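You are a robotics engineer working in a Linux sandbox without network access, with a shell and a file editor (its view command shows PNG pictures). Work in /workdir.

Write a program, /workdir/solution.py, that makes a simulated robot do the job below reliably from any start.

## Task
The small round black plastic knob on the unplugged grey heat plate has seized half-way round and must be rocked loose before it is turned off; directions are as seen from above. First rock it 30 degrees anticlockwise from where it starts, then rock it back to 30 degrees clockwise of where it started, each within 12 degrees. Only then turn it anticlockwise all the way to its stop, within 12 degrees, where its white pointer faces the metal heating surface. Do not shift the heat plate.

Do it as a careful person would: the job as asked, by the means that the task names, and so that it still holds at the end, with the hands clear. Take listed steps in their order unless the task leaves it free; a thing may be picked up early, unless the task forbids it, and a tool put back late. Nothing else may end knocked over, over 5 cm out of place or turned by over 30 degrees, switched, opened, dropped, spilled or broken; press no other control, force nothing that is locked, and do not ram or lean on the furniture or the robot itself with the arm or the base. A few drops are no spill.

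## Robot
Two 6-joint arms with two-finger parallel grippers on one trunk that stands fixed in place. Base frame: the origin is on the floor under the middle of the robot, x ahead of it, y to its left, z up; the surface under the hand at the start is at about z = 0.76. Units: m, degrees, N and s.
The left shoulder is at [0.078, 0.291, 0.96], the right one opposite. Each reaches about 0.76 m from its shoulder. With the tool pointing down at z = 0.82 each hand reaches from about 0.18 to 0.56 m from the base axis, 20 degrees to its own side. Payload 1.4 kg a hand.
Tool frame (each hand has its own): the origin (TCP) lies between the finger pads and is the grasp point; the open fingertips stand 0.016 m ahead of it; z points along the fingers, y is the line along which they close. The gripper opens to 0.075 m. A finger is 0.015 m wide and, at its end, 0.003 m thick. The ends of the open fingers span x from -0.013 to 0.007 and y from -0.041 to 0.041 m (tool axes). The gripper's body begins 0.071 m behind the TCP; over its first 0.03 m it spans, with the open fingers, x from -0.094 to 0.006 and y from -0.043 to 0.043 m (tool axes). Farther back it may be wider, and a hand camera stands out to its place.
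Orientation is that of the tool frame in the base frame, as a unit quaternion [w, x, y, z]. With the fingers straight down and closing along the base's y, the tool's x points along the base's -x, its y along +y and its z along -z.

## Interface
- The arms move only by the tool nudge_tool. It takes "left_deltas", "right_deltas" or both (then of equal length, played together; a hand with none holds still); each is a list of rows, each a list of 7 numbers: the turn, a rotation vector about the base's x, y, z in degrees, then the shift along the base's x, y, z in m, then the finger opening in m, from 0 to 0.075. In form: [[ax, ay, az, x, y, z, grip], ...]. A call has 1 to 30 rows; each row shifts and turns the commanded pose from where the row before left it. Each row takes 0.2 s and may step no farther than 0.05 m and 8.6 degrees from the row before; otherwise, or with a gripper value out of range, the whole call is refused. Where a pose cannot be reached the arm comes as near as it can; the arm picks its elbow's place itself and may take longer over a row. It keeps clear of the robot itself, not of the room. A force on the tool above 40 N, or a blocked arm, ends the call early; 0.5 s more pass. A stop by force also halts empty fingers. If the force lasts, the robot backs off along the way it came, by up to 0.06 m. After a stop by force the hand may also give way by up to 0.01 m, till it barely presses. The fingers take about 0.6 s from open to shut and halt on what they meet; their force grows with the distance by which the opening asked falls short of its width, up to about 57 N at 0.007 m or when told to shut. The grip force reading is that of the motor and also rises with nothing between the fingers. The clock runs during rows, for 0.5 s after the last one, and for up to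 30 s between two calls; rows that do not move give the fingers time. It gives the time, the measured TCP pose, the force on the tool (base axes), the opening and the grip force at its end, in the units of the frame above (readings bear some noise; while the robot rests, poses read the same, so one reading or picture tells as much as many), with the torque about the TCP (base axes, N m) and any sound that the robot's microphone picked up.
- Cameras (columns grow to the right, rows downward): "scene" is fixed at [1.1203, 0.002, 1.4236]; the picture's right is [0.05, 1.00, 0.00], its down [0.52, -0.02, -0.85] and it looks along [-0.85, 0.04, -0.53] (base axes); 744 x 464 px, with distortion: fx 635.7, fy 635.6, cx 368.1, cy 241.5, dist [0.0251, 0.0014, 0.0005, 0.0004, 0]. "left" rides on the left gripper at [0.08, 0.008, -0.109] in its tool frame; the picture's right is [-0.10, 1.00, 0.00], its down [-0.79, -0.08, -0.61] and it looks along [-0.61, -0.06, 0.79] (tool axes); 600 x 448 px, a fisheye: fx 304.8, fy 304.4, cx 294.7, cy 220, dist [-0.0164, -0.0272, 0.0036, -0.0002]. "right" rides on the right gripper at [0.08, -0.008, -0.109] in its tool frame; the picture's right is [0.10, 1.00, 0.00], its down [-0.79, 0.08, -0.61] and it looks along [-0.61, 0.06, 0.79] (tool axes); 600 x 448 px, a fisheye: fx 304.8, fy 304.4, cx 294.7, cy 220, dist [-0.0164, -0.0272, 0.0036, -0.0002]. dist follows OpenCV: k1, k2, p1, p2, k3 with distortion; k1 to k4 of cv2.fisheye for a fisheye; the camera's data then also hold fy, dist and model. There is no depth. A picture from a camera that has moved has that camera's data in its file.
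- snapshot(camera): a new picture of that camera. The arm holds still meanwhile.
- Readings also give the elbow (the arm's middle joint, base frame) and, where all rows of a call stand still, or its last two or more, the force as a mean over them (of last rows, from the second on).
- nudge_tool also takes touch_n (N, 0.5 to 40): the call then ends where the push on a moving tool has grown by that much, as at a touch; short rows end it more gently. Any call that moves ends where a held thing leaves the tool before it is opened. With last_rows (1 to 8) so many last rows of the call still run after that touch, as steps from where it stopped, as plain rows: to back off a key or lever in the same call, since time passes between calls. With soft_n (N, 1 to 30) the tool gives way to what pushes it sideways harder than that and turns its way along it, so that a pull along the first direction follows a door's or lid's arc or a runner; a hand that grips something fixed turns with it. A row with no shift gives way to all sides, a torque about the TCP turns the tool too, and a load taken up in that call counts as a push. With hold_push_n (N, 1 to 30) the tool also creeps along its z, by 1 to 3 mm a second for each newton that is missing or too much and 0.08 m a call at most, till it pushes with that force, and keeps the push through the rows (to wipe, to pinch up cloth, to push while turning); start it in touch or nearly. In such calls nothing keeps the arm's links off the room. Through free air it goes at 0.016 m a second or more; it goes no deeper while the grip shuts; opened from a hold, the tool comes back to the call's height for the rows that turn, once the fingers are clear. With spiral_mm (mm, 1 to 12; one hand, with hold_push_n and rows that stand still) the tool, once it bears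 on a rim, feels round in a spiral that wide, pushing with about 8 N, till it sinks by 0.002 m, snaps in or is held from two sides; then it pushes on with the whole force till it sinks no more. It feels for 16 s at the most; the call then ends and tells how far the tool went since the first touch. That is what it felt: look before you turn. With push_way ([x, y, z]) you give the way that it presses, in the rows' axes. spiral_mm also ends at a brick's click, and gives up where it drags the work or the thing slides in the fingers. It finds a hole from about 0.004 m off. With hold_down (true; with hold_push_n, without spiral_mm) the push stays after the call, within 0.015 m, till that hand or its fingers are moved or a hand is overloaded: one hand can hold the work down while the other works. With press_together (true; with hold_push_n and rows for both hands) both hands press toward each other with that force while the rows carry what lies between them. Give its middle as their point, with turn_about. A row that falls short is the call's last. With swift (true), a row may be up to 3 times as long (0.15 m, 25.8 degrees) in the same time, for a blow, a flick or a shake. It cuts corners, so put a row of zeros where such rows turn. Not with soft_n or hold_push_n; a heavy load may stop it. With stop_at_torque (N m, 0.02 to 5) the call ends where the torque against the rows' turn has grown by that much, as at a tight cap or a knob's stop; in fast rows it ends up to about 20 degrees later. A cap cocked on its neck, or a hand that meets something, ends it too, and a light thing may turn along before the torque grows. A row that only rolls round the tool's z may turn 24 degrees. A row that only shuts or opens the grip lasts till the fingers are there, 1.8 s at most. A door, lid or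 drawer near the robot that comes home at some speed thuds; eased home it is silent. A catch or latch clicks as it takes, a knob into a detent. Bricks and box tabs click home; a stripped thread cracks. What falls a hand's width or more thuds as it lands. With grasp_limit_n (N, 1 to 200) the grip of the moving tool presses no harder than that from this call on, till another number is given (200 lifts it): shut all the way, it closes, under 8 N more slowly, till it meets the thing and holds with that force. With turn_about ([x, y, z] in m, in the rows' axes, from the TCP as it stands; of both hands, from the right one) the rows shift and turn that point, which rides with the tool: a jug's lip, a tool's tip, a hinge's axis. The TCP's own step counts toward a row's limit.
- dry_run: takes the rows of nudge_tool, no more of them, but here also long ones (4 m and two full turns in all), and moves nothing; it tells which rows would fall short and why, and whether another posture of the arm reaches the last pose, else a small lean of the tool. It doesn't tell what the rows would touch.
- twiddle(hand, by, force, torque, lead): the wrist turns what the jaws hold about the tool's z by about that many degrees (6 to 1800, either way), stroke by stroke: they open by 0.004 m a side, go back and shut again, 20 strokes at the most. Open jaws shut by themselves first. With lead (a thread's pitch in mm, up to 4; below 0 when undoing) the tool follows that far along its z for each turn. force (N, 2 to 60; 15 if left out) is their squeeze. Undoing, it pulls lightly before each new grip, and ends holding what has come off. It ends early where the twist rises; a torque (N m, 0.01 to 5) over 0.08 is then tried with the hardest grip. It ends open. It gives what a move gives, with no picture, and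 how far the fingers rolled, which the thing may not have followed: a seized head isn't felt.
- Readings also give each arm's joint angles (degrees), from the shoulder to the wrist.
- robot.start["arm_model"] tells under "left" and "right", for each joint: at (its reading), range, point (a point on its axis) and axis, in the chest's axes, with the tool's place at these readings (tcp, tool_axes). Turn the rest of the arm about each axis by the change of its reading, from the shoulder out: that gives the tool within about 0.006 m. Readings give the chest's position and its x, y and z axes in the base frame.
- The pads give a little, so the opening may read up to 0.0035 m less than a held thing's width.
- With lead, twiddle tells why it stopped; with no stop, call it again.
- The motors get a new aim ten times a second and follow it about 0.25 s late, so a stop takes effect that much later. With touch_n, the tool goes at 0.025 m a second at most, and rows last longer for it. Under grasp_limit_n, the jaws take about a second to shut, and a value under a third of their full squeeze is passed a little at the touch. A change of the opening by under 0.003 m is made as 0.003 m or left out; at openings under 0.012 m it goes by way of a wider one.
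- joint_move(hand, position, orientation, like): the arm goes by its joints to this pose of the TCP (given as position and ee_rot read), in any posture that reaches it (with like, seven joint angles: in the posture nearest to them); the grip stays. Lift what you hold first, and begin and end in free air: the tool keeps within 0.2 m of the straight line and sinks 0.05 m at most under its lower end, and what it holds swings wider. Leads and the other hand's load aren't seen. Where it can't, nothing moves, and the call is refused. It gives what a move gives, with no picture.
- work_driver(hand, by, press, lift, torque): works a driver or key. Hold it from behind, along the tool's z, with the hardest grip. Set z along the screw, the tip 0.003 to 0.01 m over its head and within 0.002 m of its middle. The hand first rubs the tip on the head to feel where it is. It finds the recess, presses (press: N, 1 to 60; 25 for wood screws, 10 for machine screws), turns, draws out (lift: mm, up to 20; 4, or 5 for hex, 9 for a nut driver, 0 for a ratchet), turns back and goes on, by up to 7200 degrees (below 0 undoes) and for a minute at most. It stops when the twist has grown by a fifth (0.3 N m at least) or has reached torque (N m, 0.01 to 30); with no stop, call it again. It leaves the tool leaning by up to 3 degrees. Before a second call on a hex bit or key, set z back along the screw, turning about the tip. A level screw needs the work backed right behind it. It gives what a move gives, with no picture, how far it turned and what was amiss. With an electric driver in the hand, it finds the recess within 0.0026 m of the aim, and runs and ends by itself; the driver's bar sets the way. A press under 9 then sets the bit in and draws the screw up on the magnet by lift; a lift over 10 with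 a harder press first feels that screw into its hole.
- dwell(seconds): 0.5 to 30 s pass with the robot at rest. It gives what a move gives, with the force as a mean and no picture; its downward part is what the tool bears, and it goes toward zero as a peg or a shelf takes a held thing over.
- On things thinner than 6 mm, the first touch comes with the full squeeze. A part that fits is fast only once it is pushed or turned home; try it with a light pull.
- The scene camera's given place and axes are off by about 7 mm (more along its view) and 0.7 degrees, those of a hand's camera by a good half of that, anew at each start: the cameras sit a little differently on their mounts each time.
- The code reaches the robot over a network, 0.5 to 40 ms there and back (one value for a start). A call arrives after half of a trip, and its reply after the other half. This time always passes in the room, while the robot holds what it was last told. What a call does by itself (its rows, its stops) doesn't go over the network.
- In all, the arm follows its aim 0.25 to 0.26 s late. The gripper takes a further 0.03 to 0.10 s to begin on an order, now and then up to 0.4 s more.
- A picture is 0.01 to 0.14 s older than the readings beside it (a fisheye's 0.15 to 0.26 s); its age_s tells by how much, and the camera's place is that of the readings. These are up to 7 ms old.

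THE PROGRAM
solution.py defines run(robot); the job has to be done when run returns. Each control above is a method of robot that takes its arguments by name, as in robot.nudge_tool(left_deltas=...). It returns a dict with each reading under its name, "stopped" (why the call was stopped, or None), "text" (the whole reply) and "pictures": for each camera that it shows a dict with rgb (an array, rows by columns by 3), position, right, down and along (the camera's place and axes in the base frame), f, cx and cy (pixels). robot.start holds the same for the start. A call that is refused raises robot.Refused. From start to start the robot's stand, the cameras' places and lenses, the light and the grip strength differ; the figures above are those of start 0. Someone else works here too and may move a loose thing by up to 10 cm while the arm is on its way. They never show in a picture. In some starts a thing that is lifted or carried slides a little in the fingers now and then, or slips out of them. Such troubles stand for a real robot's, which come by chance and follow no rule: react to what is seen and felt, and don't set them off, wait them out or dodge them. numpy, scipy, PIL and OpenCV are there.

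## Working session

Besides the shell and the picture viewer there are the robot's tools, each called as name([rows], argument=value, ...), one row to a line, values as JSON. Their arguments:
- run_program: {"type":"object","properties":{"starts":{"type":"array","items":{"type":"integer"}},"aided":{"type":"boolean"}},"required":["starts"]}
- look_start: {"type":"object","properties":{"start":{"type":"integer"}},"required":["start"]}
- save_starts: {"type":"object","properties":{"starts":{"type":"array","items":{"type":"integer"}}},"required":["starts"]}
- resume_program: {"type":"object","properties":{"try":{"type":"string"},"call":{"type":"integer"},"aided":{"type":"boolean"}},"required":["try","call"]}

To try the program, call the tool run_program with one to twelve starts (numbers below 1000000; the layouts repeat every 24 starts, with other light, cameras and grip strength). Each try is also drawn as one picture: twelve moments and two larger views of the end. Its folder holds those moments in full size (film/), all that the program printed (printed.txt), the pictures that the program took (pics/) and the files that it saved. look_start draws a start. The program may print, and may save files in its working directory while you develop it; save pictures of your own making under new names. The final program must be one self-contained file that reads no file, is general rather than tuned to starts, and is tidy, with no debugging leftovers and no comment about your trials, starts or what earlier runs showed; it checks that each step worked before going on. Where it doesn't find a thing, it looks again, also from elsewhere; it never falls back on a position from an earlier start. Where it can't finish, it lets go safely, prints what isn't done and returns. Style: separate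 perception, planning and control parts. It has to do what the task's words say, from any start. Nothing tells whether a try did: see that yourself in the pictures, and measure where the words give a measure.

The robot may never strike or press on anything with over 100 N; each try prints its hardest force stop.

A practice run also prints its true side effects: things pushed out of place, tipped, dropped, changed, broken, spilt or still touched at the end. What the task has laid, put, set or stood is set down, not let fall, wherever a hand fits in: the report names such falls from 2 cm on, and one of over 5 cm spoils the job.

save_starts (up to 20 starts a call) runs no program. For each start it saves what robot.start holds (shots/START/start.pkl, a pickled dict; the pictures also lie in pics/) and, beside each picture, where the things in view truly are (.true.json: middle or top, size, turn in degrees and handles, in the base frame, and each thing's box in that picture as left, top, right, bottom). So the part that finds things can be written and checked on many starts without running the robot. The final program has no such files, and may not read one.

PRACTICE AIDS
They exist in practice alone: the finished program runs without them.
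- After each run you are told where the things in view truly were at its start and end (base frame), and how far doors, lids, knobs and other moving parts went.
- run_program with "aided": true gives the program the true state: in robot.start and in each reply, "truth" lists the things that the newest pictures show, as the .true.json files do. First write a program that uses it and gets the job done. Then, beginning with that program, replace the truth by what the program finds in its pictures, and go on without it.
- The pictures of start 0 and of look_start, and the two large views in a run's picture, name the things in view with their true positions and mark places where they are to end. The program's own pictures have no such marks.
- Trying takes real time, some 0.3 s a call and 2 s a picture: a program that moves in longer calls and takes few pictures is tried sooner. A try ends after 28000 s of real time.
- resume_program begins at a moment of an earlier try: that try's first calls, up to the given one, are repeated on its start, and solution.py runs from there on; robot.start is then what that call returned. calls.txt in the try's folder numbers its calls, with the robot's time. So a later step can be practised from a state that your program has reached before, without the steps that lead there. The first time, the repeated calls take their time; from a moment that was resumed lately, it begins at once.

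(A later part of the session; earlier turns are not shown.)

run_program(starts=[0,1,5], aided=true)

```text
start 0: the program ran to its end; ended at 56 s after 44 calls; force stops 0; side effects: heat plate plug tipped; heat plate was pushed out of place; heat plate cord was pushed out of place; picture: runs/014_start0/film.png
truly, at the start (base frame, m): heat plate dial middle [0.405, 0.045, 0.812], turned to 90.0 degrees (shut 0.0, open 180.0); bottle cap middle [0.276, -0.29, 0.883], turned -135.0 degrees; bottom cover middle [0.148, -0.17, 0.762], turned -133.0 degrees; heat plate plug middle [0.417, -0.148, 0.781], turned -136.0 degrees; small dish middle [0.339, -0.226, 0.771], turned -135.0 degrees; heat plate cord middle [0.459, -0.083, 0.813]; alcohol bottle middle [0.276, -0.29, 0.824], turned -135.0 degrees; heat plate middle [0.488, 0.007, 0.785], turned -135.0 degrees; screen cloth middle [0.209, -0.374, 0.761], its own corners [[0.211, -0.273, 0.761], [0.113, -0.37, 0.761], [0.206, -0.471, 0.761], [0.304, -0.374, 0.761]], 100% lying open; phone middle [0.46, -0.304, 0.764], turned -131.0 degrees; phone middle [0.4, -0.371, 0.764], turned -138.0 degrees; small taped carton middle [0.571, -0.172, 0.771], turned -107.0 degrees; precision screwdriver middle [0.584, 0.243, 0.767], turned 39.0 degrees; silver driver swivel middle [0.623, 0.195, 0.77], turned to -0.0 degrees (shut 0.0, open 360.0); test key middle [0.266, -0.461, 0.776], slid to -0.0 (shut 0.0, open 0.002); battery tester middle [0.304, -0.46, 0.771], turned -135.0 degrees
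truly, at the end (base frame, m): heat plate dial middle [0.421, 0.046, 0.812], turned to 89.7 degrees (shut 0.0, open 180.0); heat plate middle [0.51, 0.061, 0.785], turned -101.0 degrees; bottle cap middle [0.276, -0.29, 0.883], turned -135.0 degrees; heat plate cord middle [0.539, -0.043, 0.832]; alcohol bottle middle [0.276, -0.29, 0.824], turned -135.0 degrees; heat plate plug middle [0.521, -0.104, 0.778], turned -90.0 degrees; small dish middle [0.339, -0.226, 0.771], turned -135.0 degrees; bottom cover middle [0.148, -0.17, 0.762], turned -133.0 degrees; silver driver swivel middle [0.623, 0.195, 0.77], turned to -0.0 degrees (shut 0.0, open 360.0); precision screwdriver middle [0.584, 0.243, 0.767], turned 39.0 degrees; screen cloth middle [0.209, -0.374, 0.761], its own corners [[0.211, -0.273, 0.761], [0.113, -0.37, 0.761], [0.206, -0.471, 0.761], [0.304, -0.374, 0.761]], 100% lying open; small taped carton middle [0.571, -0.172, 0.771], turned -107.0 degrees; memory stick middle [0.671, 0.123, 0.775], turned -128.0 degrees; notebook cover middle [0.682, 0.122, 0.77], turned to -0.0 degrees (shut 0.0, open 180.0); notebook middle [0.682, 0.122, 0.765], turned -138.0 degrees; earbud case lid middle [0.697, 0.083, 0.788], turned to -0.0 degrees (shut 0.0, open 105.0)
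truly, parts that move: heat plate dial turns from 0 (shut) to 180 (open) degrees: 90 at the start, 89.7 to 90 on the way, 89.7 at the end; silver driver swivel turns from 0 (shut) to 360 (open) degrees: -0 at the start, -0 to -0 on the way, -0 at the end; test key slides from 0 (shut) to 2 (open) mm: -0 at the start, -0 to -0 on the way, -0 at the end; notebook cover turns from 0 (shut) to 180 (open) degrees: -0 at the start, -0 to -0 on the way, -0 at the end; earbud case lid turns from 0 (shut) to 105 (open) degrees: -0 at the start, -0 to -0 on the way, -0 at the end

start 1: the program ran to its end; ended at 78 s after 63 calls; force stops 0; side effects: heat plate was pushed out of place; heat plate cord was pushed out of place; picture: runs/014_start1/film.png
truly, at the start (base frame, m): heat plate dial middle [0.441, 0.009, 0.812], turned to 90.0 degrees (shut 0.0, open 180.0); heat plate plug middle [0.453, -0.183, 0.781], turned -136.0 degrees; heat plate cord middle [0.494, -0.118, 0.813]; bottle cap middle [0.311, -0.325, 0.883], turned -135.0 degrees; small dish middle [0.375, -0.262, 0.771], turned -135.0 degrees; alcohol bottle middle [0.311, -0.325, 0.824], turned -135.0 degrees; heat plate middle [0.523, -0.028, 0.785], turned -135.0 degrees; phone middle [0.495, -0.339, 0.764], turned -131.0 degrees; small taped carton middle [0.606, -0.207, 0.771], turned -107.0 degrees; bottom cover middle [0.184, -0.205, 0.762], turned -133.0 degrees; phone middle [0.435, -0.407, 0.764], turned -138.0 degrees; screen cloth middle [0.244, -0.409, 0.761], its own corners [[0.246, -0.308, 0.761], [0.148, -0.405, 0.761], [0.241, -0.506, 0.761], [0.339, -0.41, 0.761]], 100% lying open; sealed antistatic bag middle [0.712, -0.118, 0.762]; tester contact pins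 middle [0.383, -0.503, 0.778], slid to -0.0 (shut 0.0, open 0.002); battery tester middle [0.339, -0.495, 0.771], turned -135.0 degrees; test key middle [0.301, -0.496, 0.776], slid to -0.0 (shut 0.0, open 0.002)
truly, at the end (base frame, m): heat plate dial middle [0.444, 0.012, 0.812], turned to 119.6 degrees (shut 0.0, open 180.0); heat plate middle [0.532, 0.034, 0.785], turned -96.0 degrees; heat plate cord middle [0.566, -0.067, 0.829]; bottle cap middle [0.311, -0.325, 0.883], turned -135.0 degrees; heat plate plug middle [0.56, -0.133, 0.78], turned -89.0 degrees; alcohol bottle middle [0.311, -0.325, 0.824], turned -135.0 degrees; bottom cover middle [0.184, -0.205, 0.762], turned -133.0 degrees; small dish middle [0.375, -0.262, 0.771], turned -135.0 degrees; silver driver swivel middle [0.658, 0.16, 0.77], turned to -0.0 degrees (shut 0.0, open 360.0); precision screwdriver middle [0.619, 0.207, 0.767], turned 39.0 degrees; memory stick middle [0.705, 0.087, 0.775], turned -131.0 degrees; small taped carton middle [0.606, -0.207, 0.771], turned -107.0 degrees; notebook cover middle [0.715, 0.083, 0.77], turned to 0.0 degrees (shut 0.0, open 180.0); notebook middle [0.715, 0.083, 0.765], turned -141.0 degrees; earbud case lid middle [0.728, 0.045, 0.788], turned to -0.0 degrees (shut 0.0, open 105.0); earbud case middle [0.728, 0.045, 0.777], turned -144.0 degrees
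truly, parts that move: heat plate dial turns from 0 (shut) to 180 (open) degrees: 90 at the start, 89.7 to 122.8 on the way, 119.6 at the end; tester contact pins slides from 0 (shut) to 2 (open) mm: -0 at the start, -0 to -0 on the way, -0 at the end; test key slides from 0 (shut) to 2 (open) mm: -0 at the start, -0 to -0 on the way, -0 at the end; silver driver swivel turns from 0 (shut) to 360 (open) degrees: -0 at the start, -0 to -0 on the way, -0 at the end; notebook cover turns from 0 (shut) to 180 (open) degrees: -0 at the start, -0 to -0 on the way, 0 at the end; earbud case lid turns from 0 (shut) to 105 (open) degrees: -0 at the start, -0 to -0 on the way, -0 at the end

start 5: the program ran to its end; ended at 53 s after 38 calls; force stops 0; side effects: heat plate plug tipped; heat plate was pushed out of place; heat plate cord was pushed out of place; picture: runs/014_start5/film.png
truly, at the start (base frame, m): heat plate dial middle [0.476, -0.026, 0.812], turned to 90.0 degrees (shut 0.0, open 180.0); bottle cap middle [0.346, -0.361, 0.883], turned -135.0 degrees; bottom cover middle [0.219, -0.24, 0.762], turned -133.0 degrees; heat plate plug middle [0.488, -0.219, 0.781], turned -136.0 degrees; alcohol bottle middle [0.346, -0.361, 0.824], turned -135.0 degrees; heat plate cord middle [0.53, -0.154, 0.813]; small dish middle [0.41, -0.297, 0.771], turned -135.0 degrees; heat plate middle [0.559, -0.064, 0.785], turned -135.0 degrees; precision screwdriver middle [0.654, 0.172, 0.767], turned 39.0 degrees; opening card middle [0.635, 0.288, 0.763], turned -110.0 degrees; silver driver swivel middle [0.694, 0.124, 0.77], turned to -0.0 degrees (shut 0.0, open 360.0); screen cloth middle [0.28, -0.445, 0.761], its own corners [[0.282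, -0.344, 0.761], [0.183, -0.44, 0.761], [0.277, -0.542, 0.761], [0.375, -0.445, 0.761]], 100% lying open; phone middle [0.53, -0.375, 0.764], turned -131.0 degrees; tweezers leg middle [0.707, 0.233, 0.768], turned to -0.0 degrees (shut 0.0, open 5.0); phone middle [0.47, -0.442, 0.764], turned -138.0 degrees; toothbrush middle [0.729, 0.188, 0.77], turned -31.0 degrees
truly, at the end (base frame, m): heat plate dial middle [0.484, -0.022, 0.812], turned to 120.5 degrees (shut 0.0, open 180.0); heat plate middle [0.573, -0.006, 0.785], turned -100.0 degrees; heat plate cord middle [0.604, -0.113, 0.833]; heat plate plug middle [0.59, -0.171, 0.779], turned -89.0 degrees; silver driver swivel middle [0.694, 0.124, 0.77], turned to -0.0 degrees (shut 0.0, open 360.0); precision screwdriver middle [0.654, 0.172, 0.767], turned 39.0 degrees; small taped carton middle [0.641, -0.243, 0.771], turned -107.0 degrees; memory stick middle [0.741, 0.051, 0.775], turned -132.0 degrees; small dish middle [0.41, -0.297, 0.771], turned -135.0 degrees; notebook cover middle [0.75, 0.049, 0.77], turned to -0.0 degrees (shut 0.0, open 180.0); notebook middle [0.75, 0.049, 0.765], turned -141.0 degrees; earbud case lid middle [0.765, 0.012, 0.788], turned to -0.0 degrees (shut 0.0, open 105.0); earbud case middle [0.765, 0.012, 0.777], turned -141.0 degrees; sealed antistatic bag middle [0.747, -0.154, 0.762]; toothbrush middle [0.729, 0.188, 0.77], turned -31.0 degrees; bottom cover middle [0.219, -0.24, 0.762], turned -133.0 degrees
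truly, parts that move: heat plate dial turns from 0 (shut) to 180 (open) degrees: 90 at the start, 90 to 120.7 on the way, 120.5 at the end; silver driver swivel turns from 0 (shut) to 360 (open) degrees: -0 at the start, -0 to -0 on the way, -0 at the end; tweezers leg turns from 0 (shut) to 5 (open) degrees: -0 at the start, -0 to -0 on the way, -0 at the end; test key slides from 0 (shut) to 2 (open) mm: -0 at the start, -0 to -0 on the way, -0 at the end; notebook cover turns from 0 (shut) to 180 (open) degrees: -0 at the start, -0 to -0 on the way, -0 at the end; earbud case lid turns from 0 (shut) to 105 (open) degrees: -0 at the start, -0 to -0 on the way, -0 at the end
```

```bash
cd /workdir; cat runs/014_start*/dev.txt; head -32 runs/014_start5/steer.txt
```

```text
Plan(hand='left', heading=np.float64(4.783708051151336), lean=13.5, sweep=68)
pre 3 38.6 [-1.   1.9  0.4] 0.0422 0.0 ([0.488, 0.007, 0.785], -135.0, -136.0, 1, [0.782, 0.812, 0.802, 0.793])| soft  41.5 [-1.  -0.  -0.8] 0.0235 6.7 ([0.488, 0.007, 0.785], -135.0, -136.0, 3, [0.784, 0.815, 0.797, 0.791])| firm  43.1 [-1.  -0.  -0.8] 0.0235 15.8 | open  45.0 None 0.0425 0.0 ([0.51, 0.061, 0.785], -101.0, -90.0, 43, [0.784, 0.808, 0.839, 0.806])
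Plan(hand='left', heading=np.float64(7.294067396480926), lean=13.5, sweep=68)
pre 4 39.9 [ 1.   2.1 -0.9] 0.0421 0.0 ([0.523, -0.028, 0.785], -135.0, -136.0, 1, [0.782, 0.812, 0.802, 0.793])| soft  42.7 [ 1.3 -0.  -1. ] 0.0238 3.7 | firm  44.3 [ 1.3  0.  -1. ] 0.0235 15.2 | open  46.1 [ 1.7 -0.  -2.3] 0.0424 0.1 
pre 4 61.3 [ 0.3 -1.6 -0.3] 0.0424 0.1 | soft  64.2 None 0.0235 5.2 ([0.532, 0.034, 0.785], -96.0, -89.0, 31, [0.804, 0.784, 0.808, 0.831])| firm  65.8 None 0.0235 16.0 | open  67.6 None 0.0424 0.1 ([0.532, 0.034, 0.785], -96.0, -89.0, 31, [0.804, 0.784, 0.809, 0.831])
Plan(hand='right', heading=np.float64(78.70708578413166), lean=13.5, sweep=68)
pre 1 35.6 [-0.8  1.8  0.5] 0.042 0.1 ([0.559, -0.064, 0.785], -135.0, -136.0, 1, [0.782, 0.812, 0.802, 0.793])| soft  38.5 None 0.0238 4.0 ([0.573, -0.006, 0.785], -100.0, -88.0, 40, [0.784, 0.809, 0.838, 0.806])| firm  40.5 None 0.0235 16.6 ([0.573, -0.006, 0.785], -100.0, -88.0, 41, [0.806, 0.784, 0.809, 0.835])| open  42.6 None 0.0423 0.1 ([0.573, -0.006, 0.785], -100.0, -89.0, 41, [0.806, 0.784, 0.809, 0.835])
0.016 0.0 0 [ 0.1  2.  12.9]
0.016 0.0 1 [2.8 0.1 9.6]
0.016 0.0 2 [ 0.3 -0.2  0.9]
0.005 0.0 0 [ 2.9 -0.2 11.5]
0.005 0.0 1 [ 2.3 -0.6  5.9]
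0.005 0.0 2 [-0.5 -0.3 -1.1]
0 0.002 0 [0.7 1.7 3.7]
0 0.002 1 [0.8 0.3 0.5]
```

```bash
cd /workdir && cat src/rest.py
```

```text
# ------------------------------------------------------------------ planning

BENCH_HEIGHT = 0.76
WORKSPACE = pose(shift=(0.42, -0.03, BENCH_HEIGHT + PANEL_OVER_BENCH))
GRIP_POINT = np.array([-0.001, 0.0, 0.010])     # the spot between the pads for the knob's axis
GRIP_HEIGHT = 0.012                             # its height; the tips stay well off the panel
HOVER = 0.035                                   # heights over the gripping pose
OVERVIEW = 0.075
ROCK = 30.0
OFF = 0.0
# (lean, swing to either side), best first; more lean and less swing reach farther.
GRIPS = ((13.5, 68), (19.0, 68), (19.0, 40), (26.0, 35), (30.0, 20))
# One attempt each: how far the swing is set off to one side, for other views of the knob.
SKEWS = (0, 0, 12, -12, 0, 20, -20, 0, 12, -12, 0, 0)


@dataclass
class Plan:
    """How the knob is held; heading is the middle of the hand's swing, in the plate frame."""
    hand: str
    heading: float
    lean: float
    sweep: float

    def tool(self, swing, height=0.0):
        """The tool's pose in the plate frame."""
        return (pose((0, 0, self.heading + swing), (0, 0, GRIP_HEIGHT + height))
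                @ pose((0, 180 - self.lean, 0)) @ pose(shift=-GRIP_POINT))

    def first_swing(self, turns):
        """Where to take hold, so that as much as can be of these turns fits into the sweep."""
        low, high = min(0, *turns), max(0, *turns)
        if high - low < 2 * self.sweep - 10:
            return -(low + high) / 2
        return -np.sign(turns[0]) * self.sweep


def candidate_plans(plate, shoulders, skew):
    """Ways to hold the knob, best first, with the hand leaning toward its shoulder."""
    reaches = {hand: plate[:2, 3] - shoulder[:2] for hand, shoulder in shoulders.items()}
    for lean, sweep in GRIPS:
        for hand in sorted(reaches, key=lambda name: norm(reaches[name])):
            azimuth = np.degrees(np.arctan2(reaches[hand][1], reaches[hand][0]))
            yield Plan(hand, wrap(azimuth + skew - yaw_of(plate)), lean, sweep)


def rest_pose(hand):
    return pose((0, 180, 0), (0.25, 0.22 if hand == "left" else -0.22, BENCH_HEIGHT + 0.23))


def survey_poses(hand):
    """Poses from which the hand's camera overlooks the bench."""
    side = 1 if hand == "left" else -1
    return [pose((0, 0, side * yaw), (x, side * y, BENCH_HEIGHT + 0.21)) @ pose((0, 160, 0))
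            for x, y, yaw in ((0.39, 0.04, -35), (0.45, 0.2, -10))]


class PlateTrack:
    """The plate's pose in terms of the arm's readings, which changes as the hand swings."""

    def __init__(self, swings, plates):
        self.origin = plates[0]
        steps = [difference(self.origin, plate) for plate in plates]
        self.terms = np.polyfit(swings, steps, 2)

    def at(self, swing):
        return displaced(self.origin, np.array([swing ** 2, swing, 1]) @ self.terms)

    def correct(self, swing, plate):
        """Shift the whole track so that it passes through this sighting."""
        self.terms[-1] += difference(self.at(swing), plate)


# ------------------------------------------------------------------- control

OPEN = 0.075
STRADDLE = 0.042
GRIP_FORCE = 25.0
FIRM_GRIP_FORCE = 45.0
SAG = 0.003                                     # how far the free tool hangs under its aim
CENTRED = np.array([0.0012, 0.0004, 0.001])     # the grip's tolerance along the tool's axes
LIGHT_JOINTS = slice(3, 6)                      # the elbow and the wrist's first two
TURN_STEP = 15.0
ANGLE_TOLERANCE = 2.5
OFF_TOLERANCE = 5.0


class Setback(Exception):
    """A step didn't work; the hand has to let go and begin anew."""


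class Impasse(Exception):
    """Going on would do harm; the hand has to let go for good."""


class Arm:
    """One arm with its gripper and camera; aim is the pose that it was last told to take."""

    def __init__(self, robot, hand):
        self.robot, self.hand = robot, hand
        self.reading = robot.start
        self.aim = self.tool
        self.grip = OPEN
        self.mount = None
        self.calibrated = False
        self.finger_views = []

    @property
    def tool(self):
        w, x, y, z = self.reading[f"{self.hand}_ee_rot"]
        return pose(Rotation.from_quat([x, y, z, w]).as_rotvec(degrees=True),
                    self.reading[f"{self.hand}_position"])

    @property
    def opening(self):
        return self.reading[f"{self.hand}_grip_width"]

    @property
    def twist_lag(self):
        """How far the hand trails its aim in an anticlockwise turn."""
        return difference(self.tool, self.aim)[2]

    @property
    def shoulder(self):
        start = self.robot.start
        point = np.array(start["arm_model"][self.hand]["point"][0])
        return start["chest position"] + point @ np.array(start["chest axes"])

    def rows(self, waypoints):
        steps = map(difference, [self.aim] + waypoints, waypoints)
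        return {f"{self.hand}_deltas": [[*map(float, step), self.grip] for step in steps]}

    def can_reach(self, waypoints):
        return "every row is in reach" in self.robot.dry_run(**self.rows(waypoints))["text"]

    def follow(self, waypoints, **options):
        """Pass through the waypoints, one a row, and come to rest."""
        self.reading = self.robot.nudge_tool(**self.rows(waypoints + waypoints[-1:] * 2), **options)
        self.aim = waypoints[-1]
        if self.reading["stopped"] or "out of reach" in self.reading["text"]:
            self.aim = self.tool
            raise Setback(f"the {self.hand} arm stopped short: "
                          f"{self.reading['stopped'] or 'out of reach'}")

    def move(self, goal, stride=0.015):
        step = difference(self.aim, goal)
        count = int(np.clip(np.ceil(max(norm(step[:3]) / 5, norm(step[3:]) / stride)), 1, 28))
        self.follow([displaced(self.aim, step * (i + 1) / count) for i in range(count)])

    def joint_axes(self):
        """Each joint's axis and a point on it in the base frame, from the shoulder out."""
        model = self.robot.start["arm_model"][self.hand]
        turns = np.subtract(self.reading[f"{self.hand}_joint angles"], model["at"])
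        link = pose(turn_of(np.transpose(self.reading["chest axes"])), self.reading["chest position"])
        axes, points = [], []
        for turn, axis, point in zip(turns, np.array(model["axis"]), np.array(model["point"])):
            axes.append(link[:3, :3] @ axis)
            points.append(transform(link, point))
            link = link @ pose(turn * axis, point) @ pose(shift=-point)
        return np.array(axes), np.array(points)

    def trim(self, shift):
        """Shift the tool in its own axes by elbow and wrist alone, since the shoulder sticks."""
        axes, points = (part[LIGHT_JOINTS] for part in self.joint_axes())
        shift = self.tool[:3, :3] @ shift
        turns = np.linalg.solve(np.cross(axes, self.tool[:3, 3] - points).T, shift)
        self.move(displaced(self.aim, np.r_[np.degrees(turns) @ axes, shift]), stride=0.003)

    def relax(self):
        """Take the spring load off the joints, so that the tool neither creeps nor pushes."""
        self.move(pose(shift=(0, 0, SAG)) @ self.tool, stride=0.004)

    def rest(self):
        self.move(rest_pose(self.hand))

    def set_grip(self, opening, **options):
        self.grip = opening
        self.follow([self.aim] * 3, **options)

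    def view(self):
        return View(self.robot.snapshot(camera=self.hand)["pictures"][self.hand], self.opening)

    def calibrate(self, view):
        """Improve the camera's mount with one more picture of the empty fingers."""
        self.finger_views = self.finger_views[-7:] + [view]
        nominal = inv(self.tool) @ view.pose
        mount = find_mount(self.finger_views, nominal)
        self.calibrated = mount is not None
        self.mount = mount if self.calibrated else nominal


class KnobJob:
    """The job's state and steps."""

    def __init__(self, robot):
        self.robot = robot
        self.arms = {hand: Arm(robot, hand) for hand in ("left", "right")}
        self.arm = self.plan = self.track = None
        self.pointer = None     # the pointer's angle as last known
        self.rocks = None       # the pointer angles still to be rocked to, in order
        self.is_off = False
        self.swing = 0.0        # the hand's angle from the middle of its sweep
        self.hold = None        # the gripping tool's aim in the plate frame, at no swing
        self.grip_force = GRIP_FORCE

    def views_of_bench(self):
        """Pictures of the bench from ever more places."""
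        def scene():
            return View(self.robot.snapshot(camera="scene")["pictures"]["scene"])

        yield scene()
        for arm in self.arms.values():
            for place in survey_poses(arm.hand):
                if arm.can_reach([place]):
                    arm.move(place)
                    view = arm.view()
                    arm.calibrate(view)
                    view.mask_gripper(arm.mount)
                    yield view
                    yield scene()
            arm.rest()

    def find_plate(self):
        """The plate's rough pose in the base frame."""
        for view in self.views_of_bench():
            for rise in (0.0, 0.03, -0.03):
                frame = inv(view.pose) @ WORKSPACE @ pose(shift=(0, 0, rise))
                placing = search_plate(view, frame, 0.4, range(0, 360, 6), tilt=2.0)
                if placing is not None:
                    plate = view.pose @ placing
                    return pose((0, 0, yaw_of(plate)), plate[:3, 3])
        raise Setback("the heat plate wasn't found")

    def sight(self, view, expected):
        """The plate's pose in terms of the arm's readings and the pointer's angle, or None each."""
        view.mask_gripper(self.arm.mount)
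        camera = self.arm.tool @ self.arm.mount
        guess = inv(camera) @ expected
        placing = fit_plate(view, guess, tilt=4.0)
        if placing is None:
            placing = search_plate(view, guess, 0.05, range(-18, 19, 3), tilt=4.0)
        if placing is None:
            return None, None
        return camera @ placing, read_pointer(view, placing)

    def look(self):
        """Sight the plate anew, and make sure that it has stayed in its place."""
        expected = self.track.at(self.swing)
        plate, pointer = self.sight(self.arm.view(), expected)
        if plate is not None and norm(difference(expected, plate)[3:]) > 0.006:
            raise Setback("the heat plate isn't where it was")
        return plate, pointer

    def relocate(self):
        """Bring the track up to date, and return the plate's pose."""
        plate, _ = self.look()
        if plate is None:
            raise Setback("the heat plate is lost from view")
        self.track.correct(self.swing, plate)
        return plate

    def choose_plan(self, plate, skew):
        """Take the best plan whose whole sweep is in reach with some margin."""
        shoulders = {hand: arm.shoulder for hand, arm in self.arms.items()}
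        for plan in candidate_plans(plate, shoulders, skew):
            sweep = plan.sweep
            stops = ((0, OVERVIEW), (sweep, HOVER), (0, HOVER), (-sweep, HOVER), (-sweep, 0))
            margin = pose(shift=transform(pose((0, 0, plan.heading)), np.array([0.012, 0, 0.005])))
            if self.arms[plan.hand].can_reach([plate @ margin @ plan.tool(*s) for s in stops]):
                self.plan, self.arm = plan, self.arms[plan.hand]
                return
        raise Setback("the knob is out of reach")

    def rehearse(self, plate):
        """Swing the open hand over the knob, to learn its axis and where its pointer stands."""
        arm, plan = self.arm, self.plan
        stops = [(share * plan.sweep, HOVER) for share in (0.95, 0.5, 0, -0.5, -0.95)]
        plates, pointers = {}, []
        for swing, height in [(0, OVERVIEW)] + stops:
            arm.move(plate @ plan.tool(swing, height))
            view = arm.view()
            arm.calibrate(view)
            seen, pointer = self.sight(view, plate)
            if seen is not None:
                plate = plates[swing] = seen
            elif height == OVERVIEW:
                raise Setback("the heat plate isn't under the hand")
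            if pointer is not None:
                pointers.append(pointer)
        if not arm.calibrated or len(plates) < 4 or len(pointers) < 3:
            raise Setback("the knob and the fingers don't show well enough")
        self.track = PlateTrack(list(plates), list(plates.values()))
        if any(norm(difference(self.track.at(s), p)[3:]) > 0.004 for s, p in plates.items()):
            raise Setback("the views of the heat plate don't agree")
        self.pointer = float(np.median(pointers))

    def miss(self, plate, height):
        """Where the spot at this height over the grip lies, from the tool's grip point."""
        spot = np.array([0, 0, GRIP_HEIGHT + height])
        return transform(inv(self.arm.tool) @ plate, spot) - GRIP_POINT

    def grasp(self):
        """Lower the fingers round the knob, centre them by sight and shut them."""
        arm, plan = self.arm, self.plan
        self.swing = plan.first_swing([goal - self.pointer for goal in self.rocks + [OFF]])
        arm.grip = STRADDLE
        arm.move(self.track.at(self.swing) @ plan.tool(self.swing, HOVER))
        for height in (0.018, 0.006):
            arm.settle(self.relocate() @ plan.tool(self.swing, height), 2 * CENTRED)
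        goal = self.relocate() @ plan.tool(self.swing)
        for slack in (1.5, 1.5, 2.0, 2.0):
            arm.settle(goal, CENTRED)
            arm.relax()
            goal = self.relocate() @ plan.tool(self.swing)
            if all(abs(arm.miss(goal)) < slack * CENTRED):
                break
        else:
            raise Setback("the fingers couldn't be centred on the knob")
        arm.set_grip(0.0, grasp_limit_n=self.grip_force)
        self.check_hold()
        arm.relax()
        self.hold = pose((0, 0, -self.swing)) @ inv(self.relocate()) @ arm.aim

    def check_hold(self):
        if abs(self.arm.opening - 2 * KNOB_RADIUS) > 0.005:
            raise Setback("the fingers don't hold the knob")

    def swing_by(self, angle):
        """Carry the hand round the knob's axis."""
        swings = np.linspace(self.swing, self.swing + angle, int(abs(angle) / 2.5) + 2)[1:]
        self.swing = swings[-1]
        self.arm.follow([self.track.at(s) @ pose((0, 0, s)) @ self.hold for s in swings])
        self.check_hold()

    def turn_to(self, goal):
        """Turn the knob step by step, checking by its pointer that it follows the hand."""
        unseen = 0
        for _ in range(20):
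            if abs(goal - self.pointer) < ANGLE_TOLERANCE:
                return
            step = np.clip(goal - self.pointer, -TURN_STEP, TURN_STEP)
            step = np.clip(self.swing + step, -self.plan.sweep, self.plan.sweep) - self.swing
            if abs(step) < 1:
                raise Setback("the hand is at the end of its sweep")
            self.swing_by(step)
            plate, pointer = self.look()
            dragged = 0.0 if plate is None else difference(self.track.at(self.swing), plate)[2]
            if dragged * np.sign(step) > 7:
                self.swing_by(-dragged)
                raise Impasse("the heat plate turns along with the knob")
            unseen = unseen + 1 if pointer is None else 0
            if unseen > 2:
                raise Setback("the pointer is lost from view")
            if pointer is not None and abs(pointer - self.pointer - step) > 7:
                break
            self.pointer = self.pointer + step if pointer is None else pointer
        self.grip_force = FIRM_GRIP_FORCE
        raise Setback("the knob doesn't follow the hand")

    def ease_to_stop(self):
        """Turn on by a few degrees at most, until the stop holds the wrist back."""
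        free_lag = self.arm.twist_lag
        for _ in range(7):
            self.swing_by(1.0)
            if self.arm.twist_lag > free_lag + 0.8:
                return

    def let_go(self):
        """Open the fingers and draw them back from the knob."""
        arm = self.arm
        if arm is None or arm.grip == OPEN:
            return
        arm.relax()
        arm.set_grip(STRADDLE)
        if arm.opening < STRADDLE - 0.008:
            raise Setback("the fingers didn't open")
        arm.move(arm.aim @ pose(shift=(0, 0, -0.05)), stride=0.005)
        arm.set_grip(OPEN)

    def withdraw(self):
        """Let go and bring both hands to rest; tells whether they got there."""
        for _ in range(3):
            try:
                self.let_go()
                for arm in self.arms.values():
                    arm.rest()
                return True
            except (Setback, self.robot.Refused) as reason:
                print(f"While withdrawing: {reason}.")
        return False

    def attempt(self, skew):
        """Find the knob, take hold of it and do as much as is left of the job."""
        plate = self.find_plate()
        self.choose_plan(plate, skew)
        for arm in self.arms.values():
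            if arm is not self.arm:
                arm.rest()
        self.rehearse(plate)
        if self.rocks is None:
            print(f"The pointer starts at {self.pointer:.1f} degrees from OFF.")
            self.rocks = [self.pointer + ROCK, self.pointer - ROCK]
        if self.rocks or abs(self.pointer - OFF) > ANGLE_TOLERANCE:
            self.grasp()
            while self.rocks:
                self.turn_to(self.rocks[0])
                self.rocks.pop(0)
                print(f"Rocked to {self.pointer:.1f} degrees.")
            self.turn_to(OFF)
            self.ease_to_stop()
            self.let_go()
            _, pointer = self.sight(self.arm.view(), self.track.at(self.swing))
            if pointer is None or abs(pointer - OFF) > OFF_TOLERANCE:
                raise Setback("the released knob isn't seen to be at OFF")
            self.pointer = pointer
        self.is_off = True

    def outcome(self):
        if self.is_off:
            return f"Done: the knob is at its stop, {self.pointer:.1f} degrees from OFF by sight."
        steps = ["rocking the knob anticlockwise", "rocking it clockwise", "turning it off"]
        done = 0 if self.rocks is None else 2 - len(self.rocks)
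        return f"Not done: {', '.join(steps[done:])}."


def run(robot):
    job = KnobJob(robot)
    clear = job.withdraw()
    for skew in SKEWS:
        if job.is_off or not clear:
            break
        try:
            job.attempt(skew)
        except (Setback, robot.Refused) as reason:
            print(f"Letting go, because {reason}.")
        except Impasse as reason:
            print(f"Giving up, because {reason}.")
            break
        finally:
            clear = job.withdraw()
    print(job.outcome())
    if not clear:
        print("Not done: bringing the hands to rest.")
```

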